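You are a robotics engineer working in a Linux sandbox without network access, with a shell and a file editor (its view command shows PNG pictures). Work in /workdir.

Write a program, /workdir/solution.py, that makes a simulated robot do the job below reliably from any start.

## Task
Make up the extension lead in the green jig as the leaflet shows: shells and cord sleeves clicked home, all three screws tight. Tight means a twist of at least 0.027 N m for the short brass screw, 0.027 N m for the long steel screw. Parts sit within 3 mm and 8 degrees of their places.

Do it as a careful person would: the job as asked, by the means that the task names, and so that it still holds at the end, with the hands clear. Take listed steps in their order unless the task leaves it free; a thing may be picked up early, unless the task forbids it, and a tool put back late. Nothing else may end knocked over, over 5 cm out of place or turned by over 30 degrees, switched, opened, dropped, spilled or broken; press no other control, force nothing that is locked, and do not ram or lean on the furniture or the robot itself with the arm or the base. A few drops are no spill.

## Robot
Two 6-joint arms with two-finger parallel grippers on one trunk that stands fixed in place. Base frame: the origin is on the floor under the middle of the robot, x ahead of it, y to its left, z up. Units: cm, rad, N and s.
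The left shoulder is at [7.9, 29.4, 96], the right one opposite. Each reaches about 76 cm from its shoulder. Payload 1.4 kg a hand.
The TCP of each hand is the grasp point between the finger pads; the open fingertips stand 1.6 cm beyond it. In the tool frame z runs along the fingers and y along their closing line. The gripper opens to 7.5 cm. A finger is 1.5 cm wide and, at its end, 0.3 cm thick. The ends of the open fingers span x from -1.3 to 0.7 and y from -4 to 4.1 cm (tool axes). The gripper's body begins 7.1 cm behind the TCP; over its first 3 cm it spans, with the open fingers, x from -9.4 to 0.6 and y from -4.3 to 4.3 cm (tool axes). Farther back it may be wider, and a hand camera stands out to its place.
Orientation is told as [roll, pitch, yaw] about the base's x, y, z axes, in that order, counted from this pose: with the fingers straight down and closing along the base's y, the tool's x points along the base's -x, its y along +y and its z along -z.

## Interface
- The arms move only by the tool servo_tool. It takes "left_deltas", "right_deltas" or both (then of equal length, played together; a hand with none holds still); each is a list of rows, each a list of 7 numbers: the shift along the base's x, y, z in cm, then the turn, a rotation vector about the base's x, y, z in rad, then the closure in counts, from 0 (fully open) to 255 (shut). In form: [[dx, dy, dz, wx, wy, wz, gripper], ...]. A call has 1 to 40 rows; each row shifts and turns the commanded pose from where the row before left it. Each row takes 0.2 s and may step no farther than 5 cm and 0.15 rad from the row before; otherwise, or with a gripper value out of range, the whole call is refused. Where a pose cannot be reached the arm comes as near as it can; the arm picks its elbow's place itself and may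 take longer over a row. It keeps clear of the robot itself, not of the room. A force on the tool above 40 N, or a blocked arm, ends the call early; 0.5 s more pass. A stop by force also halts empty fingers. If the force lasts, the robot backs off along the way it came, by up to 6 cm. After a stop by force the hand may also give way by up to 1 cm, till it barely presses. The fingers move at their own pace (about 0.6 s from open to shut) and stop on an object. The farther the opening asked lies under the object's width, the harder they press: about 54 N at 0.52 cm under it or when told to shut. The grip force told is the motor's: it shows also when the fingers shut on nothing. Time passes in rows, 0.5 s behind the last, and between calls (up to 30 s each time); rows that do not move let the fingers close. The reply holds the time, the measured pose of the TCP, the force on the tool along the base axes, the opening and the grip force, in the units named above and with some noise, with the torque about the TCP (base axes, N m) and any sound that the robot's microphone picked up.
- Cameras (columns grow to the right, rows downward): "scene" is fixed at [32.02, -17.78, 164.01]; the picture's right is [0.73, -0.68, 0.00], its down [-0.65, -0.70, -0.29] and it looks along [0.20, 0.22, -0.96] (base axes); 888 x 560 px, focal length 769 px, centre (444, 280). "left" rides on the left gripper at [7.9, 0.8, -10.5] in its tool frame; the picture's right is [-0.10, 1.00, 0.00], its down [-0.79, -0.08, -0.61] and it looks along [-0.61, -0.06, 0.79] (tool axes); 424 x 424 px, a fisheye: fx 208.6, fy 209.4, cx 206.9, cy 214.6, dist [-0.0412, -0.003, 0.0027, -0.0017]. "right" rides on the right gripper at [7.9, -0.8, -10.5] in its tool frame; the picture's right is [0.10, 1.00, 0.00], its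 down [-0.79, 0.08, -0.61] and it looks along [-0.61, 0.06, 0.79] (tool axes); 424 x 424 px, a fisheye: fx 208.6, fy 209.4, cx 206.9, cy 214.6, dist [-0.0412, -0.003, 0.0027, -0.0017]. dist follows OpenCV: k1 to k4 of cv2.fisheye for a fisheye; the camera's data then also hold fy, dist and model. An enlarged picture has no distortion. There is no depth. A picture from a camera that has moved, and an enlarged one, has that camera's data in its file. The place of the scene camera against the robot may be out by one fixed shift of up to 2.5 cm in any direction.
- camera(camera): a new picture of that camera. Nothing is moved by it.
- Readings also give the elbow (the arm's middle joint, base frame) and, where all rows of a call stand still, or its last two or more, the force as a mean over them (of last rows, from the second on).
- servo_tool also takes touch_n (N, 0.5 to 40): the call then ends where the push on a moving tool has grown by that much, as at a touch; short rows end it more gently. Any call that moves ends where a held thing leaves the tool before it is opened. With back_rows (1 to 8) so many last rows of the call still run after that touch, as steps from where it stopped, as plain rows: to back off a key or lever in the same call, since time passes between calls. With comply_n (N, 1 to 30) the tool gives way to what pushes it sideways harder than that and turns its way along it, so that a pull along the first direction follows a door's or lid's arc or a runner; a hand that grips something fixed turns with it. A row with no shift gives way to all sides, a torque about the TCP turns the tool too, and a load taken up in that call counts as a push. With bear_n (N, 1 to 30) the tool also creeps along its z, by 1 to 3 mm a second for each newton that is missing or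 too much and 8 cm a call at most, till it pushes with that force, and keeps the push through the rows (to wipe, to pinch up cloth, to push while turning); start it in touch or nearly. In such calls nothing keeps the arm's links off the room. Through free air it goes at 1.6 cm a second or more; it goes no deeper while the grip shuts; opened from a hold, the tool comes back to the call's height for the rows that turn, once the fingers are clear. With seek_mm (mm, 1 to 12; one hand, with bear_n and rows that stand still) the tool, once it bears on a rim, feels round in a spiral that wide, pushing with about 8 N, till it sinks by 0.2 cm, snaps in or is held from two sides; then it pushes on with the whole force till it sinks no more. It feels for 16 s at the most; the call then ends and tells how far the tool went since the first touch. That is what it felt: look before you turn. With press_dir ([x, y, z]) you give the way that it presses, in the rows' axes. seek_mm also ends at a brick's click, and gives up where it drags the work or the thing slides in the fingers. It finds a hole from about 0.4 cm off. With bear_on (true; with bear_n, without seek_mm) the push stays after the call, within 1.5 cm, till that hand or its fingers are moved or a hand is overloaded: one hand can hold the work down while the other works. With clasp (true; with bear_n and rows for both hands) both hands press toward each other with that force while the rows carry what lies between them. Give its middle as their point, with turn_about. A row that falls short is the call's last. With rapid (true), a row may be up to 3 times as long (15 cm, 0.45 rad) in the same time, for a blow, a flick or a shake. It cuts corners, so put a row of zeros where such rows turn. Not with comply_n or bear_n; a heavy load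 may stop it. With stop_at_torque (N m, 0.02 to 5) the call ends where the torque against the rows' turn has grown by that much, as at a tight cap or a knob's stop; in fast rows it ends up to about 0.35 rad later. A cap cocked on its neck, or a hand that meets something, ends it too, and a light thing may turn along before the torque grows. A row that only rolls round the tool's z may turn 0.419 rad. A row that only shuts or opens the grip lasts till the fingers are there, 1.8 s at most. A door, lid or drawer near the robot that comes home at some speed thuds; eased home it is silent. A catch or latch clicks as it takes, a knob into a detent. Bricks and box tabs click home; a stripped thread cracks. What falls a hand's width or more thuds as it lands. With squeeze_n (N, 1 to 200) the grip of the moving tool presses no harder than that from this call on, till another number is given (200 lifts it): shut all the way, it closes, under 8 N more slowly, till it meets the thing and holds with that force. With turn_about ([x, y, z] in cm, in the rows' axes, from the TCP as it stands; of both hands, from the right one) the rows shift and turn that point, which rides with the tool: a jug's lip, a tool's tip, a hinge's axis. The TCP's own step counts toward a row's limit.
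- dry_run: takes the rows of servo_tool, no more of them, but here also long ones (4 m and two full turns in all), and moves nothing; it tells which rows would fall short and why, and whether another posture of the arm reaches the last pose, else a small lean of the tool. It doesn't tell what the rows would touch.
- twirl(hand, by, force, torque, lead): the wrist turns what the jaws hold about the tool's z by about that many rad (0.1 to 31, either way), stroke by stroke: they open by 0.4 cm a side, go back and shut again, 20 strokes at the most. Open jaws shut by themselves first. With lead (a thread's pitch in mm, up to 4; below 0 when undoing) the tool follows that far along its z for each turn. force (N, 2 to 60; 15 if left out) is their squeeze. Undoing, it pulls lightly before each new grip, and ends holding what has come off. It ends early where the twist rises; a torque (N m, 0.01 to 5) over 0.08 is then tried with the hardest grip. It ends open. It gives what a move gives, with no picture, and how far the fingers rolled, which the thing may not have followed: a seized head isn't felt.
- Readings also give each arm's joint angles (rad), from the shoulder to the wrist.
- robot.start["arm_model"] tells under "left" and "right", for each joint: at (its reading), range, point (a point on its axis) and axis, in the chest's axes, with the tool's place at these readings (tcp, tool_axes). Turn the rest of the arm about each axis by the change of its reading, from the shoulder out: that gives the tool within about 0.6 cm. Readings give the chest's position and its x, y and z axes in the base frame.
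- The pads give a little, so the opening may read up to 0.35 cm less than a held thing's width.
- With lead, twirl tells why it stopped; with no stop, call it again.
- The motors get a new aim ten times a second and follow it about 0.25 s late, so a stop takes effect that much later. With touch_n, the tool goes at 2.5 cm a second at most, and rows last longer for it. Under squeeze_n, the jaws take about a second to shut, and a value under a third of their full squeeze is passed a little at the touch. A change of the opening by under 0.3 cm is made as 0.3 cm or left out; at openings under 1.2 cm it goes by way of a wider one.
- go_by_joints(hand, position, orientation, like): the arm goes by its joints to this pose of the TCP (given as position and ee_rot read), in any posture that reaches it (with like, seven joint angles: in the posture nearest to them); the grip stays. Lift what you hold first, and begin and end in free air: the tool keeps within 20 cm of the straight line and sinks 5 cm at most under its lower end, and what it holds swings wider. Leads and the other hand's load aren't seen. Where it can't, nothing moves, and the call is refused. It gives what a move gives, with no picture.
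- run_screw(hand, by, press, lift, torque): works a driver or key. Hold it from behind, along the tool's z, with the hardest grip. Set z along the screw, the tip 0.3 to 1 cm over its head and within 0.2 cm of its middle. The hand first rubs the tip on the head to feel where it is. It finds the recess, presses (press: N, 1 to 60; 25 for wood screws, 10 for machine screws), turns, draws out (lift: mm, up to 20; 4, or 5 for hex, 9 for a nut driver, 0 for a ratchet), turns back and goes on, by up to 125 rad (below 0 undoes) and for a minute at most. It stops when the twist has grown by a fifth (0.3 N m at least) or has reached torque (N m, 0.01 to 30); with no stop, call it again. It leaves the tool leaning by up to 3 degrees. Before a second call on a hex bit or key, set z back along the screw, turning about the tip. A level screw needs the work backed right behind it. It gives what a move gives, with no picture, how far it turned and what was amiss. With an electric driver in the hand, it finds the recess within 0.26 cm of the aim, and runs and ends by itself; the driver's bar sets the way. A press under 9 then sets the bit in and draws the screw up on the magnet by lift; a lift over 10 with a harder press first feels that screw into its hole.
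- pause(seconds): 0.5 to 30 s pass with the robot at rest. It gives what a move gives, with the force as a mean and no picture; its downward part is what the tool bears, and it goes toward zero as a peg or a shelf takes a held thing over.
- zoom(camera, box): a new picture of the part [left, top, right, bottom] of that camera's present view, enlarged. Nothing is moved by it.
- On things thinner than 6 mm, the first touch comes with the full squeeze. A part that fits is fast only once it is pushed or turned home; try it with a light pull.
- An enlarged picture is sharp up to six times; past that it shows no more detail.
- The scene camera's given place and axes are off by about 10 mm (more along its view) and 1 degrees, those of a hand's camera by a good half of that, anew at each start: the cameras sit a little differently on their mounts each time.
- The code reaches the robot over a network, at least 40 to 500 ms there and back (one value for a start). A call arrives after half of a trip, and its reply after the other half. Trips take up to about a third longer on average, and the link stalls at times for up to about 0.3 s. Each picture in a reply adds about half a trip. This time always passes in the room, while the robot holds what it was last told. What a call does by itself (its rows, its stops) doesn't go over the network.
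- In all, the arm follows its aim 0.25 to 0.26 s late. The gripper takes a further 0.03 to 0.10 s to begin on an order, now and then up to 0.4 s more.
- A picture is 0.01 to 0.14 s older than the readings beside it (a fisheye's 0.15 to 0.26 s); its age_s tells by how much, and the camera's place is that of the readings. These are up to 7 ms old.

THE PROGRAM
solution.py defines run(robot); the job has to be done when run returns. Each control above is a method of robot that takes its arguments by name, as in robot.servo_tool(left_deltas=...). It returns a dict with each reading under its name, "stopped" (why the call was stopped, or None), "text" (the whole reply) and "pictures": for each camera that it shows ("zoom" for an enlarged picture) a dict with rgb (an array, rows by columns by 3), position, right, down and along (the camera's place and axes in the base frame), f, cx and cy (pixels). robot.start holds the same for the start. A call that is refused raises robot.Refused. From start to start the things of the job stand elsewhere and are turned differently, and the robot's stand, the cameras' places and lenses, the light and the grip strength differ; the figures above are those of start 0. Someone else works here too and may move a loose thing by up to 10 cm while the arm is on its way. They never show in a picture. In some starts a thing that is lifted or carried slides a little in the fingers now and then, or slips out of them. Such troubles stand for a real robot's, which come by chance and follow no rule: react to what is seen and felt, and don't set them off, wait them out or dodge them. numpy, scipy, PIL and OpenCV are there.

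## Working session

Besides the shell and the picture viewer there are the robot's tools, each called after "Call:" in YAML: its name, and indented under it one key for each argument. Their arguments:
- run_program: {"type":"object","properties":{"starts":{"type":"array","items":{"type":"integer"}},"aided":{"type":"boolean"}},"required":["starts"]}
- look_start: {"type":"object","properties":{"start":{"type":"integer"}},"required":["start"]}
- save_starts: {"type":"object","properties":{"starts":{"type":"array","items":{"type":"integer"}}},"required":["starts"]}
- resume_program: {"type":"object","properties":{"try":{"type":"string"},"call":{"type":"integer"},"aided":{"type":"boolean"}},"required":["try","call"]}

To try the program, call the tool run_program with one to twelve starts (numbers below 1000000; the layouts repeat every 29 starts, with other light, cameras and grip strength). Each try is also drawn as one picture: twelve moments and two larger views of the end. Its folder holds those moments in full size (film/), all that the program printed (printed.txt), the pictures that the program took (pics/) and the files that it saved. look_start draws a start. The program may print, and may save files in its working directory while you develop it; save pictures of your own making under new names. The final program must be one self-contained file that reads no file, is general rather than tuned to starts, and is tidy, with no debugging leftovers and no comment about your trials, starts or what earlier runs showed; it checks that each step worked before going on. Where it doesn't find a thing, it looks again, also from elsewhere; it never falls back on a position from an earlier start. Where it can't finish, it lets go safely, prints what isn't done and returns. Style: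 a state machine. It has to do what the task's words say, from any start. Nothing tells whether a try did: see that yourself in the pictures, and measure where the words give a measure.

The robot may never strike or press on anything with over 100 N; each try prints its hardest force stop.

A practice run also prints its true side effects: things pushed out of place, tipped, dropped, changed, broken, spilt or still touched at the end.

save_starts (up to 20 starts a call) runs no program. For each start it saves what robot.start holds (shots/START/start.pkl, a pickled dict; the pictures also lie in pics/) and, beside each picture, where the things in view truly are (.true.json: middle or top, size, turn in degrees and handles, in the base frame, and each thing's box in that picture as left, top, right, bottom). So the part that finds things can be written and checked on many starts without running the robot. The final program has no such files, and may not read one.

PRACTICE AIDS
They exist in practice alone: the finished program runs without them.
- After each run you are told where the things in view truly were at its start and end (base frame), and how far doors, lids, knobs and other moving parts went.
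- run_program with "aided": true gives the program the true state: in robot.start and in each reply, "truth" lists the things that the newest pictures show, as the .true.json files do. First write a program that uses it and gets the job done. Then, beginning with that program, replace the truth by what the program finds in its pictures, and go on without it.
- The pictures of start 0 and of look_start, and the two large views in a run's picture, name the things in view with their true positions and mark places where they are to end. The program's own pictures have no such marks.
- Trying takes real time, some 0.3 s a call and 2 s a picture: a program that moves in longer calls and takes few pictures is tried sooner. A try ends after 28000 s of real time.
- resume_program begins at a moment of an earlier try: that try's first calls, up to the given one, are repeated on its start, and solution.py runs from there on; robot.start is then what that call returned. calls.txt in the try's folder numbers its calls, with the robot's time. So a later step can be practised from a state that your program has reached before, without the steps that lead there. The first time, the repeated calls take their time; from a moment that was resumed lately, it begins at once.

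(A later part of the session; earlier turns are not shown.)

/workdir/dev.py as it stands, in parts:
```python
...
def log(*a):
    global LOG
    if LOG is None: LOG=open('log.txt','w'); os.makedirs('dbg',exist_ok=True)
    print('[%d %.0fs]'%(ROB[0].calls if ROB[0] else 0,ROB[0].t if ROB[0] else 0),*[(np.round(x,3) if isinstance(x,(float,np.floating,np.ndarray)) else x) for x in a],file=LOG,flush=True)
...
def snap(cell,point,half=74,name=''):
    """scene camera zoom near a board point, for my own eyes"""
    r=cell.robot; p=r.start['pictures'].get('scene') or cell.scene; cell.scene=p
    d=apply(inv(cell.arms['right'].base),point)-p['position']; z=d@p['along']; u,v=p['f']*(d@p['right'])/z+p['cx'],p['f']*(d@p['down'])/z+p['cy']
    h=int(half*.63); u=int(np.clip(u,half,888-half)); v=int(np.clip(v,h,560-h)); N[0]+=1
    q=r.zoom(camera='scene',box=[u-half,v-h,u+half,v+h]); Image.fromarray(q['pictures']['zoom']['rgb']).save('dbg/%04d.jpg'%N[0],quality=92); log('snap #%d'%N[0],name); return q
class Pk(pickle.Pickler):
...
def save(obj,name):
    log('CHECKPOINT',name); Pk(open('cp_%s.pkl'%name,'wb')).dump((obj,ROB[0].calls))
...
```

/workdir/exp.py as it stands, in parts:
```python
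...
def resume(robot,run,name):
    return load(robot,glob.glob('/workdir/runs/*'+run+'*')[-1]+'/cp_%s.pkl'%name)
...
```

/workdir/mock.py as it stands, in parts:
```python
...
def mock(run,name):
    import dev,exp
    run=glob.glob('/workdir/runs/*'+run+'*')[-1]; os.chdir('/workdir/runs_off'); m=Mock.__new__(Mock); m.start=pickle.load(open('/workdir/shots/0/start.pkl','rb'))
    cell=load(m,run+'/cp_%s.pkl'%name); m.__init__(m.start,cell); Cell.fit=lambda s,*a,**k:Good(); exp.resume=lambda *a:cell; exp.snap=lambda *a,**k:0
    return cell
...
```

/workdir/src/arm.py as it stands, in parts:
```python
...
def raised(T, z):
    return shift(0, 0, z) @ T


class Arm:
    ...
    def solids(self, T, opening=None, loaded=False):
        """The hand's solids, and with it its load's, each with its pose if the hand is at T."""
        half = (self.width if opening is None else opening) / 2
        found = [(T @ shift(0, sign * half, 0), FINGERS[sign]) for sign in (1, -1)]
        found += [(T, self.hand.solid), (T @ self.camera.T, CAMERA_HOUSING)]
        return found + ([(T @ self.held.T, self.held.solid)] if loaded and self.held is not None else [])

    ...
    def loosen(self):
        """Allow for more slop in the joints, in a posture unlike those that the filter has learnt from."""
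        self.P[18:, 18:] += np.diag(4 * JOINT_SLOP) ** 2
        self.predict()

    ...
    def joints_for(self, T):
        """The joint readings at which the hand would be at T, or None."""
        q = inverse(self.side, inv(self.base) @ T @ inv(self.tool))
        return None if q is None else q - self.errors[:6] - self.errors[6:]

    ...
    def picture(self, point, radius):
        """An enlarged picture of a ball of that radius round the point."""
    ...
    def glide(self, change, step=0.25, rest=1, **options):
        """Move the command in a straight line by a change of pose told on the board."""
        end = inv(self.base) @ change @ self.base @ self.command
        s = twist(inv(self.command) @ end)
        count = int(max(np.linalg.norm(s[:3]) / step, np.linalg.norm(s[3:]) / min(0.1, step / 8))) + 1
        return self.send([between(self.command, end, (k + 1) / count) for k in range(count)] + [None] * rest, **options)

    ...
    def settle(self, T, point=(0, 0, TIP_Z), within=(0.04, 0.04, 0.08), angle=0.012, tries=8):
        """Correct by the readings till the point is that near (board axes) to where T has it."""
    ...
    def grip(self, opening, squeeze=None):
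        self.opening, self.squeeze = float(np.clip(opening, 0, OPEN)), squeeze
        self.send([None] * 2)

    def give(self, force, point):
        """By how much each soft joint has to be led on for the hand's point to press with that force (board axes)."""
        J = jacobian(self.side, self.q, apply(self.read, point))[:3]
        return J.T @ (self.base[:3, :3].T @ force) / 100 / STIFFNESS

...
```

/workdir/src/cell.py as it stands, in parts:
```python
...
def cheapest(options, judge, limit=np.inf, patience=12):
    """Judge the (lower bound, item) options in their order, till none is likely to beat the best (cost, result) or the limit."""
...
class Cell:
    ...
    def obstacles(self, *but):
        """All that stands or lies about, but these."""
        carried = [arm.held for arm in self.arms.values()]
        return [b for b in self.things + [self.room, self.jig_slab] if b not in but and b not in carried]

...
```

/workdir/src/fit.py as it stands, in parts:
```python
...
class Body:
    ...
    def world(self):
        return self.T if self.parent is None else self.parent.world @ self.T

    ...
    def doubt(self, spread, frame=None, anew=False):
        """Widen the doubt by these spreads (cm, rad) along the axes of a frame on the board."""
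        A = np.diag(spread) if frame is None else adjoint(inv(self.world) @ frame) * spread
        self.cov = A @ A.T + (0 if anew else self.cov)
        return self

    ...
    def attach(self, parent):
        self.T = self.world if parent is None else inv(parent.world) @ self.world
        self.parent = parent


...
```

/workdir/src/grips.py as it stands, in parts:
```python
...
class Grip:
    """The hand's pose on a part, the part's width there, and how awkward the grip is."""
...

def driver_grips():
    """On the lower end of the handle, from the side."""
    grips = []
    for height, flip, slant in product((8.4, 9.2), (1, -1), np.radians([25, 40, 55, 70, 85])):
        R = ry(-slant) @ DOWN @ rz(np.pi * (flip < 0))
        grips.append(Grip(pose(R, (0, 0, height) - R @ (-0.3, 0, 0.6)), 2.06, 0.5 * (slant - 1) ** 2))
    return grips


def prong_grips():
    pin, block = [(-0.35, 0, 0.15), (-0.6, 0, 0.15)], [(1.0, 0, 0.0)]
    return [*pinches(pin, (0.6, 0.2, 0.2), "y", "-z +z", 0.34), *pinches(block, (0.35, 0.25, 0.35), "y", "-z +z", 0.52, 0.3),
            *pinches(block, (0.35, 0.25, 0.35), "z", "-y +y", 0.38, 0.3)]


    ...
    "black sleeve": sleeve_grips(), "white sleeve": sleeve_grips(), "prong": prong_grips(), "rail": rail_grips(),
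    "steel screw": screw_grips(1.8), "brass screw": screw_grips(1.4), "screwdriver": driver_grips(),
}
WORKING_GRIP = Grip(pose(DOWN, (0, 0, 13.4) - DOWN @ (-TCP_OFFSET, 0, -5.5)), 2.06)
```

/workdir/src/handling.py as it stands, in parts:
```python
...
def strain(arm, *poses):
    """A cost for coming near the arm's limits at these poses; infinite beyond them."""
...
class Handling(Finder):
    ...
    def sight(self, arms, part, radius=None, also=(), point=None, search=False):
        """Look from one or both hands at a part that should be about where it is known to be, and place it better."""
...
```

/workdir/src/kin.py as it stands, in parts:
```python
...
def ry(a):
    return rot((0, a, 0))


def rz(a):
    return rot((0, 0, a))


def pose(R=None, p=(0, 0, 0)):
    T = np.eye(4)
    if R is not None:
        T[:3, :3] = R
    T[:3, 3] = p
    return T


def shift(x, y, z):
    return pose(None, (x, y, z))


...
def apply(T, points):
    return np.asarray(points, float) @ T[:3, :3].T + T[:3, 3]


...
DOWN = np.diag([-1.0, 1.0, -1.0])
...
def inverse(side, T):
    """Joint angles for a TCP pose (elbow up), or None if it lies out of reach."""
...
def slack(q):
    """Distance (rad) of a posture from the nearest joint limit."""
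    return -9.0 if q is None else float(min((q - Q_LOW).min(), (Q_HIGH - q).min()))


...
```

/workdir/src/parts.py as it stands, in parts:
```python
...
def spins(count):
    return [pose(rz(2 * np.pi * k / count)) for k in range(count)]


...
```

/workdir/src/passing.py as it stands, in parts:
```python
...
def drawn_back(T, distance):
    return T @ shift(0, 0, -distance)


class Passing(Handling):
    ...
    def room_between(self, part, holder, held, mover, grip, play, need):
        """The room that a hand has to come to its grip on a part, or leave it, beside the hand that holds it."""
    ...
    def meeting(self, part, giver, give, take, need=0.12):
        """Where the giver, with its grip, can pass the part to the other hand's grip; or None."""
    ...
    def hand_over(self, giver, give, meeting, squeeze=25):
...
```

```bash
cd /workdir; sed -n 1,200p src/parts.py | cut -c1-200; cat mock.py
```

```text
from fit import *

# ---------------------------------------------------------------- the things of the job
# Board and jig axes: x toward the cord ends, y away from the robot, z up from the board's top.


def mirrored(*pieces):
    return [p * (1, s, 1) for p in pieces for s in (1, -1)]


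def rounded(x0, x1, y0, y1, z0, z1, k):
    return np.vstack([box(x0, x1, y0 + k, y1 - k, z0 + k, z1 - k), box(x0 + k, x1 - k, y0, y1, z0 + k, z1 - k),
                      box(x0 + k, x1 - k, y0 + k, y1 - k, z0, z1)])


def wire(points, radius):
    pieces, a = [], np.arange(12) * np.pi / 6
    for p, q in zip(np.array(points[:-1]), np.array(points[1:])):
        t = unit(np.r_[q - p, 0])
        rim = radius * (np.outer(np.cos(a), (-t[1], t[0], 0)) + np.outer(np.sin(a), (0, 0, 1)))
        pieces.append(np.vstack([np.r_[p, 0] - 0.02 * t + rim, np.r_[q, 0] + 0.02 * t + rim]))
    return pieces


JIG_TOP, JIG_SEAT, BLOCK_Y, PLUG_X, PLUG_Y = 1.4, 1.55, -2.6, 2.2, 3.2
BLOCK_SEAM, PLUG_SEAM = 0.9, 0.7
BLOCK_SCREWS, PLUG_SCREW, RAIL_X, POLE_Y = (-1.9, 0.9), -0.46, -0.5, 0.95
DRIVER_STAND = np.array([-28.8, 6.3, 4.25])
TABLE_Z = -1.0


def jig_pieces():
    def pin(x, y, top):
        return lathe([(JIG_TOP - 0.05, 0.197), (top - 0.31, 0.197), (top, 0.065)], x, y, 16)
    pieces = [rounded(-7.5, 7.5, -6.2, 6.2, 0.2, JIG_TOP, 0.11), box(-1.29, -0.95, 1.91, 4.49, 1.3, 1.9)]
    for s in (1, -1):
        pieces += [pin(x, BLOCK_Y + s * y, 2.8) for x, y in ((4.1, 2.1), (-4.1, 2.1), (5.05, 1.2), (-5.05, 1.2))]
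        pieces += [pin(x, PLUG_Y + s * y, 2.6) for x, y in ((0.65, 1.65), (3.65, 1.2), (4.3, 0.75))]
    return pieces


def board_pieces():
    pieces = [box(-31.95, 37.95, -10.68, 10.65, TABLE_Z, 0),
              lathe([(-0.05, 1.4), (DRIVER_STAND[2], 1.4)], *DRIVER_STAND[:2], 24),
              box(-13.4, -13.0, -0.7, 2.3, -0.05, 0.6), box(-10.2, -9.8, -0.7, 2.3, -0.05, 0.6),
              box(-13.4, -9.5, 6.1, 7.9, -0.05, 0.6), box(-24.35, -16.65, 5.8, 8.6, -0.05, 0.6)]
    pieces += [lathe([(-0.05, 0.7), (0.9, 0.7)], -28.8, y, 16) for y in (-1.0, -4.5, -8.0)]
    for y in (-5.0, -8.5):
        for x in (-23.3, -17.7):
            pieces += [box(x - 0.4, x + 0.4, y - 0.59, y + 0.59, -0.05, 0.75)]
            pieces += [box(x - 0.4, x + 0.4, y + s * 0.29, y + s * 0.59, 0.7, 1.05) for s in (1, -1)]
    for y in (-4.5, -8.0):
        pieces += [box(-12.8, -12.4, y - 0.39, y + 0.39, -0.05, 1.05), box(-10.9, -10.1, y - 0.39, y + 0.39, -0.05, 0.75)]
    for y in (3.2, -2.6):
        pieces += [box(14.8, 16.6, y - 0.5, y + 0.5, -0.05, 0.6), box(13.75, 14.15, y - 0.25, y + 0.25, -0.05, 0.95)]
    return pieces


def block_lower():
    h = BLOCK_SEAM
    pieces = [box(-4.79, 4.79, -1.83, 1.83, 0, 0.2), box(-4.79, -4.6, -1.83, 1.83, 0, h), box(4.09, 4.79, -1.83, 1.83, 0, 0.69)]
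    pieces += mirrored(box(-4.79, 4.79, 1.63, 1.83, 0, h), box(4.09, 4.79, 0.3, 1.83, 0, h))
    pieces += [lathe([(0.15, 0.38), (0.89, 0.38)], x, 0, 16) for x in BLOCK_SCREWS]
    tab = ((0.28, 0.15), (0.43, 0.15), (0.43, 0.73), (0.4, 0.73), (0.28, 0.52))
    stop = ((3.75, 0.15), (3.93, 0.15), (3.93, 0.54), (3.88, 0.54), (3.75, 0.41))
    for s in (1, -1):
        pieces += mirrored(*[np.array([(x + d, POLE_Y + s * y, z) for d in (-0.3, 0.3) for y, z in tab]) for x in (-2.9, 1.9)])
        pieces += mirrored(np.array([(RAIL_X + s * x, POLE_Y + d, z) for d in (-0.25, 0.25) for x, z in stop]))
    return Solid(pieces, 0.1, [ring(x, 0, 0.89, 0.23, 12) for x in BLOCK_SCREWS])


def block_upper():
    a, b, h, k = 4.8, 1.85, 1.13, 0.11
    body = np.vstack([box(-a, a, k - b, b - k, 0, h - k), box(k - a, a - k, -b, b, 0, h - k), box(k - a, a - k, k - b, b - k, 0, h)])
    holes = [ring(x, 0, h, 0.32, 16) for x in BLOCK_SCREWS]
    holes += [ring(RAIL_X + x, y, h, 0.246, 16) for x in (-2.8, 0, 2.8) for y in (POLE_Y, -POLE_Y)]
    return Solid([body], 0.1, holes)


PLUG_OUTLINE = ((-1.85, 1.43), (-1.68, 1.43), (-1.5, 1.37), (0.14, 1.37), (0.49, 1.28), (0.84, 0.98), (1.15, 0.86),
                (1.45, 0.86), (1.73, 0.96), (1.85, 0.96))


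def plug_slab(height):
    return [prism([(x, s * y) for x, y in PLUG_OUTLINE[a:b] for s in (1, -1)], 0, height)
            for a, b in ((0, 3), (2, 6), (5, 7), (6, 8), (7, 10))]


def plug_lower():
    h = 0.68
    pieces = plug_slab(0.15)
    for (x0, y0), (x1, y1) in zip(PLUG_OUTLINE[:-1], PLUG_OUTLINE[1:]):
        pieces += mirrored(prism([(x0, y0), (x1, y1), (x1, y1 - 0.14), (x0, y0 - 0.14)], 0, h))
    pieces += [box(-1.85, -1.66, -0.74, 0.74, 0, h), box(-1.85, -1.66, -1.35, 1.35, 0, 0.49), box(1.16, 1.52, -0.8, 0.8, 0, 0.5),
               box(1.67, 1.85, -0.88, 0.88, 0, 0.5), lathe([(0.05, 0.38), (h, 0.38)], PLUG_SCREW, 0, 16)]
    pieces += mirrored(box(-1.85, -1.66, 1.17, 1.38, 0, h), box(-1.75, -0.76, 0.56, 0.66, 0, h), box(-0.75, -0.67, 0.65, 1.3, 0, 0.48),
                       box(1.16, 1.52, 0.3, 0.8, 0, h), box(1.67, 1.85, 0.3, 0.88, 0, h))
    return Solid(pieces, 0.07, [ring(PLUG_SCREW, 0, h, 0.16, 12)])


def sleeve(bends, end):
    lead = [(-1.05, 0.1)] + bends
    return Solid([rounded(0, 1.8, -0.44, 0.44, -0.45, 0.45, 0.04), box(-1.07, 0.1, -0.25, 0.25, -0.1, 0.14)]
                 + mirrored(*wire(lead, 0.1), *wire([bends[-1], (end, POLE_Y)], 0.06)), 0.07)


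def prong():
    pin = lathe([(-1.35, 0.1), (-1.2, 0.2), (0.68, 0.2)], 0.15, 0, 16)[:, ::-1]
    foot = np.vstack([box(0.63, 1.35, -0.25, 0.25, -0.25, -0.02), box(0.7, 1.28, -0.18, 0.18, -0.35, -0.02)])
    return Solid([pin, box(0.63, 0.97, -0.24, 0.24, -0.05, 0.35), foot], 0.05)


def rail():
    strip = np.vstack([box(-3.7, 3.7, -0.24, 0.24, -0.43, -0.27), box(-3.6, 3.6, -0.14, 0.14, -0.55, -0.27)])
    clips = mirrored(*[box(x - 0.4, x + 0.4, 0.16, 0.21, -0.3, 0.56) for x in (-2.8, 0, 2.8)])
    return Solid([strip, box(-3.18, 3.18, -0.03, 0.03, -0.3, 0.33)] + clips, 0.08)


def screw(length):
    """Its origin is the top of the head, and z points from the tip to the head."""
    return Solid([lathe([(-0.255, 0.272), (0, 0.272)], sides=16),
                  lathe([(-length, 0.04), (0.17 - length, 0.145), (-0.1, 0.145)], sides=12)], 0.04)


def driver():
    """Its origin is the middle of the blade's edge."""
    return Solid([lathe([(0.9, 0.19), (6.4, 0.19)], sides=12), lathe([(6.18, 0.8), (6.4, 1.02), (7.42, 0.82)], sides=24),
                  lathe([(7.42, 0.82), (8.27, 1.03), (13.0, 1.04), (13.4, 0.62)], sides=24)], 0.15)


SOLIDS = {
    "jig": Solid(jig_pieces(), 0.12),
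    "board": Solid(board_pieces(), 0.12, [ring(-28.8, y, 0.9, 0.19, 12) for y in (-1.0, -4.5, -8.0)]),
    "cream lower shell": block_lower(),
    "cream upper shell": block_upper(),
    "white lower shell": plug_lower(),
    "white upper shell": Solid(plug_slab(0.66), 0.07, [ring(PLUG_SCREW, 0, 0.68, 0.295, 16)]),
    "black sleeve": sleeve([(-1.24, 0.25), (-1.38, 0.86), (-1.53, POLE_Y), (-1.7, POLE_Y)], -2.11),
    "white sleeve": sleeve([(-1.36, 0.24), (-1.94, 0.82), (-2.29, POLE_Y), (-2.73, POLE_Y)], -3.13),
    "prong": prong(),
    "rail": rail(),
    "steel screw": screw(1.8),
    "brass screw": screw(1.4),
    "screwdriver": driver(),
}
SIDE, OVER = rx(np.pi / 2), rx(np.pi)
RESTS = {
    "prong": (ry(-0.16), SIDE, SIDE.T, OVER), "rail": (np.eye(3), SIDE, OVER), "cream upper shell": (np.eye(3), OVER),
    "steel screw": (ry(0.085 - np.pi / 2),), "brass screw": (ry(0.115 - np.pi / 2),),
}


def rests(kind):
    """The turns in which a part can lie on a level place."""
    return RESTS.get(kind, (np.eye(3),))


def lying(kind, R):
    """The pose of a part, turned like that, that lies on a level place with its middle over the origin."""
    solid = SOLIDS[kind]
    return pose(R, -np.r_[(R @ solid.middle)[:2], (solid.corners @ R[2]).min()])


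def spins(count):
    return [pose(rz(2 * np.pi * k / count)) for k in range(count)]


def likenesses(kind):
    """The turns that leave a part as it was."""
    return spins(2 if kind == "rail" else 8 if "screw" in kind and kind != "screwdriver" else 1)
"""a perfect kinematic stand-in for the robot, to catch slips in the code before a real try"""
from exp import *
class Mock:
    Refused=ValueError
    def __init__(s,start,cell=None):
        s.start=start; s.cell=cell; s.t=0
        s.T={k:(cell.arms[k].command if cell else read_pose(k,start)) for k in SIDES}; s.w={k:7.5 for k in SIDES}
    def reply(s):
        r=dict(time_s=s.t,stopped=None,text='snap, snap')
        for k,T in s.T.items():
            a=Rotation.from_matrix(T[:3,:3]@DOWN.T).as_euler('xyz')
            r.update({k+'_position':T[:3,3].copy(),k+'_ee_rot':a,k+'_grip_width':s.w[k],k+'_grip_force':20.*(s.w[k]<1),k+'_ft_force':np.zeros(3),k+'_torque':np.zeros(3)})
        return r
    def servo_tool(s,left_deltas=(),right_deltas=(),**o):
        for k,rows in (('left',left_deltas),('right',right_deltas)):
            assert len(rows)<=40
            for r in rows:
                assert np.linalg.norm(r[:3])<=5 and np.linalg.norm(r[3:6])<=.15 and 0<=r[6]<=255,r
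                s.T[k]=pose(rot(r[3:6])@s.T[k][:3,:3],s.T[k][:3,3]+r[:3]); s.w[k]=7.5*(1-r[6]/255); s.t+=.2
            if rows and s.w[k]==0: s.w[k]=s.width(k)
        s.t+=1; return s.reply()
    def width(s,k):
        arm=s.cell.arms[k]; T=arm.pose_at(inverse(k,s.T[k]))
        for w in np.arange(arm.width,0,-.03):
            if gap(arm.solids(T,w)[:2],s.cell.parts,.1)<-.03: return w
        return 0.
    def zoom(s,camera,box):
        C=s.T[camera]@s.cell.arms[camera].told_mount if camera!='scene' else np.eye(4)
        return dict(text='',pictures=dict(zoom=dict(rgb=np.zeros((424,424,3),np.uint8),f=600,cx=212,cy=212,position=C[:3,3],right=C[:3,0],down=C[:3,1],along=C[:3,2])))
class Good:
    u=np.zeros(1)
    def share(s,*a): return .7
    def lengths(s,*a): return 700,1000
    def evidence(s,*a): return 30
    def keep(s): return s
    def undo(s): pass
def mock(run,name):
    import dev,exp
    run=glob.glob('/workdir/runs/*'+run+'*')[-1]; os.chdir('/workdir/runs_off'); m=Mock.__new__(Mock); m.start=pickle.load(open('/workdir/shots/0/start.pkl','rb'))
    cell=load(m,run+'/cp_%s.pkl'%name); m.__init__(m.start,cell); Cell.fit=lambda s,*a,**k:Good(); exp.resume=lambda *a:cell; exp.snap=lambda *a,**k:0
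    return cell
if __name__=='__main__':
    import re; src=open('/workdir/solution.py').read(); run,name=re.search(r"resume\(robot,'(\w+)','(\w+)'\)",src).groups()
    mock(run,name); g={}; exec(src,g); g['run'](None); print(open('log.txt').read()[-int(sys.argv[1]):] if len(sys.argv)>1 else 'ok')
```

```bash
cd /workdir; cat > t7.py <<'EOF'
from mock import *
cell=mock('037_start0','screw'); L,R=cell.arms['left'],cell.arms['right']; d=cell.P['screwdriver']
for top in (-5.5,-4.8):
  W=Grip(pose(DOWN,(0,0,13.4)-DOWN@(-TCP_OFFSET,0,top)),2.06)
  for h in (7.4,8.6):
    for sl in (55,62,70,78):
        Rr=ry(-np.radians(sl))@DOWN@rz(np.pi); g=Grip(pose(Rr,(0,0,h)-Rr@(-0.1,0,0.8)),1.9)
        rooms=[min(cell.room_between(d,L,g,R,Grip(S@W.T,2.06),.45,.01),cell.room_between(d,R,Grip(S@W.T,2.06),L,g,.45,.01)) for S in spins(18)]
        st=[(k*20,round(gap(L.solids(d.world@S@g.T,3),cell.obstacles(d),1.0),1),round(strain(L,d.world@S@g.T,raised(d.world@S@g.T,6)),1)) for k,S in enumerate(spins(18))]
        print(top,h,sl,'xup %.2f'%Rr[2,0],np.round(rooms,1),[s for s in st if s[2]<9] if top==-5.5 else '')
EOF
python3 t7.py
```

```text
-5.5 7.4 55 xup 0.82 [0. 0. 0. 0. 0. 0. 0. 0. 0. 0. 0. 0. 0. 0. 0. 0. 0. 0.] [(20, 1.0, np.float64(0.1))]
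-5.5 7.4 62 xup 0.88 [0.  0.  0.  0.  0.  0.  0.  0.  0.  0.1 0.  0.  0.  0.  0.  0.  0.  0. ] [(20, 1.0, np.float64(0.1))]
-5.5 7.4 70 xup 0.94 [0.  0.  0.  0.  0.  0.  0.4 0.3 0.7 0.8 0.7 0.3 0.4 0.  0.  0.  0.  0. ] [(20, 1.0, np.float64(0.3))]
-5.5 7.4 78 xup 0.98 [0.  0.  0.  0.  0.  0.1 0.4 0.4 0.7 0.8 0.7 0.4 0.4 0.1 0.  0.  0.  0. ] []
-5.5 8.6 55 xup 0.82 [0. 0. 0. 0. 0. 0. 0. 0. 0. 0. 0. 0. 0. 0. 0. 0. 0. 0.] [(20, 1.0, np.float64(0.1))]
-5.5 8.6 62 xup 0.88 [0.  0.  0.  0.  0.  0.  0.  0.  0.  0.1 0.  0.  0.  0.  0.  0.  0.  0. ] [(20, 1.0, np.float64(0.1))]
-5.5 8.6 70 xup 0.94 [0.  0.  0.  0.  0.  0.  0.  0.  0.  0.3 0.  0.  0.  0.  0.  0.  0.  0. ] [(20, 1.0, np.float64(0.2))]
-5.5 8.6 78 xup 0.98 [0.  0.  0.  0.  0.  0.  0.  0.  0.  0.3 0.  0.  0.  0.  0.  0.  0.  0. ] []
-4.8 7.4 55 xup 0.82 [0. 0. 0. 0. 0. 0. 0. 0. 0. 0. 0. 0. 0. 0. 0. 0. 0. 0.] 
-4.8 7.4 62 xup 0.88 [0.  0.  0.  0.  0.  0.1 0.  0.  0.  0.1 0.  0.  0.  0.1 0.  0.  0.  0. ] 
-4.8 7.4 70 xup 0.94 [0.  0.  0.  0.  0.  0.3 0.8 0.3 0.7 0.8 0.8 0.3 0.7 0.3 0.  0.  0.  0. ] 
-4.8 7.4 78 xup 0.98 [0.  0.  0.  0.  0.  0.5 0.8 0.8 0.8 0.8 0.8 0.8 0.8 0.5 0.  0.  0.  0. ] 
-4.8 8.6 55 xup 0.82 [0. 0. 0. 0. 0. 0. 0. 0. 0. 0. 0. 0. 0. 0. 0. 0. 0. 0.] 
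-4.8 8.6 62 xup 0.88 [0.  0.  0.  0.  0.  0.  0.  0.  0.  0.1 0.  0.  0.  0.  0.  0.  0.  0. ] 
-4.8 8.6 70 xup 0.94 [0.  0.  0.  0.  0.  0.  0.  0.2 0.4 0.7 0.4 0.2 0.  0.  0.  0.  0.  0. ] 
-4.8 8.6 78 xup 0.98 [0.  0.  0.  0.  0.  0.  0.1 0.2 0.4 0.7 0.4 0.2 0.1 0.  0.  0.  0.  0. ] 
```

```bash
cd /workdir; sed -n 66,135p src/kin.py; cat > t7.py <<'EOF'
from mock import *
def q_of(side,T): return inverse(side,T)
for sl in (60,66,72,78):
  Rr=ry(-np.radians(sl))@DOWN@rz(np.pi); G=pose(Rr,(0,0,7.4)-Rr@(-0.1,0,0.8))
  print('slant',sl)
  for Jx in (43.8,48.8,53.8):
    out=[]
    for Jy in (-17,-7,3):
        B=pose(rz(-np.pi/2),(Jx,Jy,73)); D=B@shift(-28.8,6.3,0)
        ok=[]
        for a in range(-180,180,4):
            qs=[q_of('left',raised(D@pose(rz(np.radians(a)))@G,h)) for h in (0,6)]
            s=min(slack(q) for q in qs)
            if s>0.04 and min(q[2] for q in qs)>.5: ok.append((a,s))
        out.append('%s best %.2f'%([a for a,_ in ok][::max(1,len(ok)-1)],max([s for _,s in ok]+[0])))
    print(Jx,out)
EOF
python3 t7.py
```

```text
DOWN = np.diag([-1.0, 1.0, -1.0])
SIDES = {"left": 1.0, "right": -1.0}
UPPER, FORE, FORE_BEND = 26.4, np.hypot(24.5, 6.0), np.arctan2(6.0, 24.5)
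WRIST, HAND, TCP_OFFSET = 7.4, 16.635, 4.4
Q_LOW = np.array([-2.5, -1.5, 0.27, -1.536, -1.536, -2.059])
Q_HIGH = np.array([2.5, 2.05, 3.05, 1.536, 1.536, 2.059])


def chain(side, q):
    """TCP pose, and the points and axes of the six joints."""
    base = np.array([6.0, 30.0 * SIDES[side], 96.0])
    R1 = rz(q[0])
    p2 = base + R1[:, 0] * 2.0
    p3 = p2 + R1 @ ry(q[1])[:, 2] * UPPER
    p4 = p3 + R1 @ ry(q[1] + q[2] - FORE_BEND)[:, 2] * FORE
    R4 = R1 @ ry(q[1] + q[2] + q[3] - np.pi)
    p5 = p4 - R4[:, 2] * WRIST
    R5 = R4 @ rx(q[4])
    R6 = R5 @ rz(q[5])
    tcp = p5 - R6[:, 2] * HAND - R6[:, 0] * TCP_OFFSET
    points = np.array([base, p2, p3, p4, p5, p5])
    axes = np.array([[0, 0, 1.0], R1[:, 1], R1[:, 1], R1[:, 1], R4[:, 0], R5[:, 2]])
    return pose(R6 @ DOWN, tcp), points, axes


def forward(side, q):
    return chain(side, q)[0]


def jacobian(side, q, at=None):
    """Motion (cm, rad) of the point `at`, riding on the tool, for each joint."""
    T, points, axes = chain(side, q)
    at = T[:3, 3] if at is None else at
    return np.vstack([np.cross(axes, at - points).T, axes.T])


def inverse(side, T):
    """Joint angles for a TCP pose (elbow up), or None if it lies out of reach."""
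    R6 = T[:3, :3] @ DOWN
    w = T[:3, 3] + R6[:, 2] * HAND + R6[:, 0] * TCP_OFFSET - (6.0, 30.0 * SIDES[side], 96.0)
    q1 = np.arctan2(w[1], w[0])
    M = rz(-q1) @ R6
    q5 = -np.arcsin(np.clip(M[1, 2], -1, 1))
    pitch = np.arctan2(M[0, 2], M[2, 2])
    q6 = np.arctan2(M[1, 0], M[1, 1])
    r = np.hypot(w[0], w[1]) - 2.0 + WRIST * np.sin(pitch)
    h = w[2] + WRIST * np.cos(pitch)
    c = (r * r + h * h - UPPER ** 2 - FORE ** 2) / (2 * UPPER * FORE)
    if abs(c) > 1:
        return None
    bend = np.arccos(c)
    q2 = np.arctan2(r, h) - np.arctan2(FORE * np.sin(bend), UPPER + FORE * c)
    q3 = bend + FORE_BEND
    return np.array([q1, q2, q3, wrap(pitch + np.pi - q2 - q3), q5, q6])


def slack(q):
    """Distance (rad) of a posture from the nearest joint limit."""
    return -9.0 if q is None else float(min((q - Q_LOW).min(), (Q_HIGH - q).min()))


def read_joints(side, reply):
    a, s = reply[side + "_joint angles"], -SIDES[side]
    return np.array([s * a[0], a[1], a[3], a[4], -s * (a[5] - np.pi / 2), -s * a[6]])


def read_pose(side, reply):
    roll, pitch, yaw = reply[side + "_ee_rot"]
    return pose(rz(yaw) @ ry(pitch) @ rx(roll) @ DOWN, reply[side + "_position"])
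slant 60
43.8 ['[-12, 148] best 0.49', '[-4, 164] best 0.50', '[8, 176] best 0.50']
48.8 ['[-8, 144] best 0.47', '[0, 160] best 0.49', '[12, 172] best 0.49']
53.8 ['[4, 140] best 0.35', '[8, 152] best 0.45', '[20, 164] best 0.42']
slant 66
43.8 ['[-12, 148] best 0.39', '[0, 160] best 0.41', '[12, 176] best 0.41']
48.8 ['[-4, 144] best 0.38', '[4, 160] best 0.39', '[12, 172] best 0.39']
53.8 ['[4, 140] best 0.34', '[12, 152] best 0.39', '[20, 164] best 0.38']
slant 72
43.8 ['[-8, 144] best 0.29', '[0, 156] best 0.31', '[12, 172] best 0.32']
48.8 ['[-4, 144] best 0.29', '[4, 156] best 0.29', '[16, 168] best 0.28']
53.8 ['[4, 140] best 0.28', '[12, 152] best 0.28', '[20, 164] best 0.28']
slant 78
43.8 ['[-8, 140] best 0.19', '[4, 156] best 0.20', '[16, 168] best 0.20']
48.8 ['[0, 140] best 0.18', '[8, 152] best 0.18', '[20, 164] best 0.18']
53.8 ['[4, 140] best 0.18', '[12, 152] best 0.18', '[20, 164] best 0.18']
```

```bash
cd /workdir; python3 - <<'EOF'
import re
s=open('src/grips.py').read()
a=s.index('def driver_grips():'); b=s.index('def prong_grips')
s=s[:a]+s[b:]
s=s.replace(', "screwdriver": driver_grips(),',',')
s=s[:s.index('WORKING_GRIP')]+'''
# The screwdriver is fetched by its neck from the side, and worked on the roll joint's axis, deep between the fingers.
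SIDEWAYS = ry(-1.22) @ DOWN @ rz(np.pi)
FETCHING_GRIP = Grip(pose(SIDEWAYS, (0, 0, 7.4) - SIDEWAYS @ (-0.1, 0, 0.8)), 1.9)
WORKING_GRIP = Grip(pose(DOWN, (0, 0, 13.4) - DOWN @ (-TCP_OFFSET, 0, -5.4)), 1.66)
'''
open('src/grips.py','w').write(s)
EOF
cat > solution.py <<'EOF'
import sys; sys.path.insert(0,'/workdir')
from exp import *
def keep(shot,name): Image.fromarray(shot.rgb).save(name+'.png'); Pk(open(name+'.pkl','wb')).dump([(dict(rgb=shot.rgb,f=shot.f,cx=shot.c[0]+.5,cy=shot.c[1]+.5),shot.camera.world,[],[])])
def run(robot):
    cell=resume(robot,'037_start0','screw'); L,R=cell.arms['left'],cell.arms['right']
    s=cell.P['s1']; s.T=shift(0.9,0,1.37); s.doubt((.02,.02,.05,.01,.01,.01),anew=True)
    d=cell.P['screwdriver']; d.doubt((.05,.05,.03,.02,.02,.01))
    def judge(S):
        T=d.world@S@FETCHING_GRIP.T; poses=[T,raised(T,6),drawn_back(T,STANDOFF)]
        sl=min(slack(L.joints_for(P)) for P in poses)
        return sl>.05 and (strain(L,*poses)-sl+max(0,1-min(gap(L.solids(P,4),cell.obstacles(d),1) for P in poses)),S)
    c,S=min((r for r in map(judge,spins(120)) if r),key=lambda r:r[0]); d.T=d.T@S; grip=FETCHING_GRIP; log(c,tw(S),L.joints_for(d.world@grip.T))
    L.grip(4.0); cell.go(L,drawn_back(d.world@grip.T,STANDOFF)); L.loosen()
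    for back,within in ((STANDOFF,.5),(2.0,.15),(0.5,.08)):
        L.settle(drawn_back(d.world@grip.T,back),within=within,angle=.03); cell.sight([L],d,7.5,point=apply(d.world,(0,0,6)),search=back==STANDOFF)
    L.settle(d.world@grip.T,within=.06,angle=.025); L.grip(0,25); log('shut',L.width,L.grip_force,tw(inv(d.world@grip.T)@L.T))
    d.attach(L.hand); L.held=d; d.doubt((.05,.05,.05,.02,.02,.02),L.T,anew=True)
    cell.sight([L],d,7.5,point=apply(d.world,(0,0,6)))
    L.glide(shift(0,0,5.6),step=.3); log(L.force,tw(d.world))
    keep(L.picture(DRIVER_STAND+(0,0,.6),2),'stand')
    cell.sight([L],d,7.5,point=apply(d.world,(0,0,5))); give=Grip(inv(d.T),1.9); log('in hand',tw(inv(grip.T)@give.T))
    def judge(take):
        m=cell.meeting(d,L,give,take,.3); return m and (m.cost,m)
    c,m=cheapest([(0,Grip(pose(rz(np.pi+a))@WORKING_GRIP.T,1.66)) for a in (0,.2,-.2)],judge); log(c,tw(m.P),tw(m.grip.T),m.play)
    save(cell,'fetched')
    cell.hand_over(L,give,m,200); snap(cell,d.middle); log(R.width,R.grip_force)
    keep(L.picture(d.world[:3,3],1),'blade')
    save(cell,'driver0')
EOF
python3 mock.py 2500
```

```text
[416 0s] -0.06 [ 0.  0.  0.  0.  0. 15.] [ 0.181  1.313  1.067  0.54  -1.242  1.767]
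[428 22s] shut 1.87 0.0 [ 0.   -0.01 -0.06  0.07  0.05 -0.  ]
[430 27s] [0. 0. 0.] [-28.8    6.29   5.59  -0.     0.    15.  ]
[432 27s] in hand [ 0.   -0.01 -0.06  0.07  0.05 -0.  ]
[432 27s] 0.019 [-10.49  -4.04   4.69  20.04  31.12 -24.06] [  4.4  -0.    8.  180.   -0.    0. ] 0.55
[432 27s] CHECKPOINT fetched
[449 55s] taken [ 0.008  0.001 -0.034  0.     0.    -0.   ] 1.59 1.66 0.0
[451 60s] 1.59 0.0
[452 60s] CHECKPOINT driver0
```

Call:
resume_program:
  try: "037_start0"
  call: 416

```text
start 0: the program crashed; ended at 878 s after 46 calls; force stops 0; side effects: el driver is still touched; picture: runs/038_start0/film.png
truly, at the start (base frame, cm): brass prong middle [51.5, 6.3, 73.3], turned 98.0 degrees; brass contact rail middle [49.3, 27.2, 72.2], turned 156.0 degrees; brass prong middle [46.6, 7.3, 73.3], turned 139.0 degrees; brass contact rail middle [48.4, 12.8, 73.5], turned 2.0 degrees; white lower shell middle [60.8, 4.5, 74.0], turned -90.0 degrees; cream lower shell middle [61.0, 13.5, 74.0], turned -90.0 degrees; white upper shell middle [54.6, 4.5, 74.0], turned -90.0 degrees; cream upper shell middle [54.3, 13.5, 73.6], turned -90.0 degrees; white cord sleeve middle [57.0, -21.1, 74.0], turned -90.0 degrees; black cord sleeve middle [51.2, -21.6, 74.0], turned -90.0 degrees; long steel screw middle [55.1, 21.5, 73.2], turned 63.0 degrees; long steel screw middle [42.3, 21.3, 72.2], turned 157.0 degrees; yellow flat screwdriver middle [60.1, 21.8, 79.7], turned -90.0 degrees; green jig middle [53.8, -7.0, 74.4], turned -90.0 degrees; lead work board middle [53.8, -10.0, 74.6], turned -90.0 degrees; short grey cord middle [53.8, -34.6, 73.3]
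truly, at the end (base frame, cm): brass prong middle [51.5, 6.3, 73.3], turned 98.0 degrees; brass contact rail middle [49.3, 27.2, 72.2], turned 156.0 degrees; brass prong middle [46.6, 7.3, 73.3], turned 139.0 degrees; brass contact rail middle [48.4, 12.8, 73.5], turned 2.0 degrees; white lower shell middle [57.0, -9.2, 74.8], turned -90.0 degrees; cream lower shell middle [51.2, -7.0, 74.9], turned -90.0 degrees; white upper shell middle [57.0, -9.2, 75.5], turned -90.0 degrees; cream upper shell middle [51.2, -7.0, 75.9], turned -90.0 degrees; white cord sleeve middle [57.0, -21.1, 74.0], turned -90.0 degrees; black cord sleeve middle [51.2, -21.6, 74.0], turned -90.0 degrees; long steel screw middle [51.2, -7.9, 75.9], turned 68.0 degrees; long steel screw middle [42.3, 21.3, 72.2], turned 157.0 degrees; yellow flat screwdriver middle [47.1, 0.6, 82.2], turned -132.0 degrees; green jig middle [53.8, -7.0, 74.4], turned -90.0 degrees; lead work board middle [53.8, -10.0, 74.6], turned -90.0 degrees; orange tester screwdriver middle [68.0, 25.1, 72.6], turned -12.0 degrees
Traceback (most recent call last):
  File "solution.py", line 26, in run
    cell.hand_over(L,give,m,200); snap(cell,d.middle); log(R.width,R.grip_force)
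                                  ~~~~^^^^^^^^^^^^^^^
  File "/workdir/dev.py", line 45, in snap
    r=cell.robot; p=r.start['pictures'].get('scene') or cell.scene; cell.scene=p
                                                        ^^^^^^^^^^
AttributeError: 'Planner' object has no attribute 'scene'. Did you mean: 'scan'?
```

```bash
cd /workdir; r=$(ls -d runs/* | tail -1); echo $r; cut -c1-220 $r/log.txt; cat show.py
```

```text
runs/038_start0
[416 794s] -0.06 [ 0.  0.  0.  0.  0. 15.] [ 0.181  1.313  1.067  0.54  -1.242  1.767]
[420 808s] look #1 l 0.56 u2=18 jig:0.40/351(11) screwdriver:0.63/655(39) | s:-0.04,0.18,0.02,1.9,0.5,-0.0 h:-0.10,0.16,0.18,-0.1,0.5,0.0
[423 813s] look #2 l 0.52 u2=34 jig:0.71/238(25) screwdriver:0.56/651(32) | s:-0.04,-0.00,0.07,-0.2,0.0,0.3 h:-0.10,-0.00,-0.13,0.1,0.5,-0.5
[427 818s] look #3 l 0.54 u2=14 jig:0.80/172(24) screwdriver:0.55/647(30) | s:-0.01,0.01,0.04,-0.0,-0.1,0.3 h:-0.03,0.01,-0.06,0.0,0.3,-0.3
[429 822s] shut 1.93 26.2 [ 0.31 -0.17 -0.07  0.08 -0.24  0.2 ]
[430 822s] look #4 l 0.56 u2=23 jig:0.84/171(25) screwdriver:0.58/584(32) | s:0.02,0.10,0.09,-0.6,0.2,1.3 h:0.08,-0.04,-0.09,0.0,0.2,0.1
[431 827s] [ 0.391 -1.892 -1.414] [-29.01   6.35   5.06   0.75   0.87  16.86]
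[433 827s] look #5 l 0.49 u2=14 jig:0.56/313(20) screwdriver:0.59/650(34) | s:0.02,0.02,0.03,0.1,-0.3,0.3 h:-0.04,0.03,-0.04,-0.1,0.1,-0.5
[433 827s] in hand [ 0.18 -0.   -0.05 -1.29 -0.34  1.24]
[433 827s] 0.024 [-10.58  -4.08   4.6   19.94  30.78 -22.84] [  4.4  -0.    8.  180.   -0.    0. ] 0.55
[433 827s] CHECKPOINT fetched
[440 845s] look #6 r 0.63/0.68 u2=21 jig:0.68/917(72) screwdriver:0.54/1132(55) f:0.62/142(13) f:0.66/140(15) f:0.50/289(15) f:0.57/287(20) | s:0.03,0.02,0.01,0.1,-0.2,-0.1 h:-0.12,0.03,-0.06,-0.1,-0.4,0.0 h:0.10,-0.08,-
[444 854s] look #7 r 0.60/0.75 u2=10 jig:0.73/434(48) screwdriver:0.58/1103(61) f:0.54/176(13) f:0.58/178(14) | s:0.01,0.01,-0.02,0.1,0.0,-0.1 h:-0.03,0.00,0.00,0.1,0.1,0.0 h:-0.04,-0.04,-0.03,0.0,0.0,0.0
[451 862s] look #8 r 0.58/0.61 u2=10 jig:0.69/218(24) screwdriver:0.58/839(50) f:0.53/143(10) f:0.60/169(15) | s:0.00,0.00,-0.01,0.0,0.0,-0.1 h:-0.01,0.01,0.00,0.0,0.0,0.0 h:-0.02,0.06,-0.01,-0.1,0.1,-0.2
[460 874s] taken [0.095 0.112 0.044 0.001 0.007 0.001] 1.45 1.66 53.6
import sys,glob
from dbg import *
run=sys.argv[1]; run=sorted(glob.glob('/workdir/runs/*'))[-1] if run=='-' else glob.glob('/workdir/runs/*'+run+'*')[-1]
cols=int(sys.argv[2]); ims=[]
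for a in sys.argv[3:]:
    for n in (range(int(a.split('-')[0]),int(a.split('-')[1])+1) if '-' in a else [int(a)]):
        im=np.array(Image.open(run+'/dbg/%04d.jpg'%n))
        if im.shape[0]==424: ims+=[im[:,k:k+424] for k in range(0,im.shape[1],424)]
        else: ims.append(cv2.resize(im[:,164:724],(424,424),interpolation=cv2.INTER_AREA))
grid(ims,cols,'/workdir/pics/a.png')
```

```bash
cd /workdir; sed -i "s|p=r.start\['pictures'\].get('scene') or cell.scene; cell.scene=p|p=r.start['pictures'].get('scene') or getattr(cell,'scene',None) or r.camera(camera='scene')['pictures']['scene']; cell.scene=p|" dev.py; cp runs/038_start0/stand.png /tmp/; python3 - <<'EOF'
from PIL import Image
Image.open('/workdir/runs/038_start0/stand.png').save('/workdir/runs/038_start0/dbg/0009.jpg',quality=95)
EOF
python3 show.py - 4 3 5 9 6 8; tail -32 runs/038_start0/trace.txt | cut -c1-210 | tail -14
```

```text
447 r n2  cmd   0.06  -0.04  -0.05 | got  -0.09   0.10   0.12 | lag  -0.28  -0.14   1.35 | F  -0.2  -0.2   0.6 | qlag   1.11  -0.26  -4.77   7.66  -2.21  -0.64 | at  -4.14  -7.92   7.39 w2.77  
448 r n2  cmd   0.16  -0.14  -0.18 | got   0.08  -0.07  -0.07 | lag  -0.20  -0.21   1.23 | F  -0.7  -0.8  -0.2 | qlag   1.20  -0.23  -4.58   7.55  -2.53  -0.78 | at  -4.06  -8.00   7.33 w2.77  
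449 r n2  cmd   0.07  -0.06  -0.09 | got   0.04  -0.09  -0.10 | lag  -0.18  -0.18   1.25 | F  -0.0  -0.1   0.1 | qlag   1.20  -0.17  -4.79   7.82  -2.66  -0.84 | at  -4.02  -8.10   7.22 w2.77  
452 r n4  cmd  -0.23   0.44  -0.66 | got   0.04   0.14  -0.92 | lag  -0.41   0.19   1.53 | F   0.1  -0.4  -0.0 | qlag   1.14  -0.10  -5.22   7.44  -2.60  -0.90 | at  -4.03  -8.10   6.29 w2.77  
453 r n3  cmd  -0.26   0.31   0.17 | got  -0.36   0.43   0.19 | lag  -0.32   0.07   1.51 | F   0.3  -1.5   0.9 | qlag   1.16  -0.27  -4.96   7.47  -2.73  -0.93 | at  -4.39  -7.67   6.46 w2.77  
454 r n2  cmd   0.03  -0.05   0.01 | got  -0.01  -0.01   0.01 | lag  -0.28   0.03   1.51 | F   0.3  -0.3  -0.0 | qlag   1.17  -0.36  -4.82   7.43  -2.79  -1.10 | at  -4.40  -7.67   6.47 w2.77  
455 r n2  cmd   0.04  -0.04  -0.00 | got   0.00   0.01   0.00 | lag  -0.24  -0.02   1.51 | F   1.4  -1.4   0.3 | qlag   1.18  -0.47  -4.63   7.35  -2.87  -1.20 | at  -4.40  -7.66   6.47 w2.77  
456 r n2  cmd   0.04  -0.05  -0.00 | got   0.13   0.19   0.06 | lag  -0.33  -0.26   1.45 | F   0.6  -1.1   0.7 | qlag   1.32  -0.56  -4.50   7.61  -2.55  -1.03 | at  -4.28  -7.46   6.52 w2.77  
457 r n2  cmd  -0.05  -0.24  -0.05 | got   0.09  -0.26  -0.21 | lag  -0.47  -0.24   1.61 | F  -0.1  -1.3  -0.4 | qlag   1.41  -0.67  -4.68   7.72  -2.44  -0.85 | at  -4.18  -7.73   6.31 w2.77  
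458 r n2  cmd  -0.11  -0.00   0.10 | got  -0.14  -0.16  -0.09 | lag  -0.44  -0.08   1.80 | F  -0.1  -0.7  -0.3 | qlag   1.22  -0.81  -4.81   7.74  -2.32  -0.81 | at  -4.32  -7.90   6.23 w2.77  
459 r n2  cmd  -0.01   0.14   0.23 | got  -0.01   0.05   0.13 | lag  -0.44   0.01   1.90 | F   1.7  -2.4  -0.6 | qlag   1.07  -0.89  -4.75   7.50  -2.01  -0.63 | at  -4.33  -7.84   6.35 w2.77  
460 r n2  cmd   0.00   0.00   0.00 | got  -0.01   0.03   0.03 | lag  -0.44  -0.02   1.86 | F   0.0   0.5  -0.2 | qlag   1.04  -0.88  -4.72   7.53  -1.90  -0.60 | at  -4.34  -7.81   6.38 w1.45  
461 l n2  cmd   0.00   0.00   0.00 | got  -0.02   0.06   0.24 | lag  -0.20  -0.18   0.48 | F  -0.2  -1.2  -0.0 | qlag   0.20  -1.13   1.12  -0.00  -0.18   0.01 | at  -6.75  -7.16   9.55 w3.00  
462 l n13 cmd  -2.57   0.56   3.65 | got  -2.50   0.47   3.10 | lag  -0.27  -0.10   1.02 | F  -0.6   0.7  -0.6 | qlag   0.40  -1.63   0.91   0.40  -0.47  -0.03 | at  -9.18  -6.71  12.66 w3.00  
```

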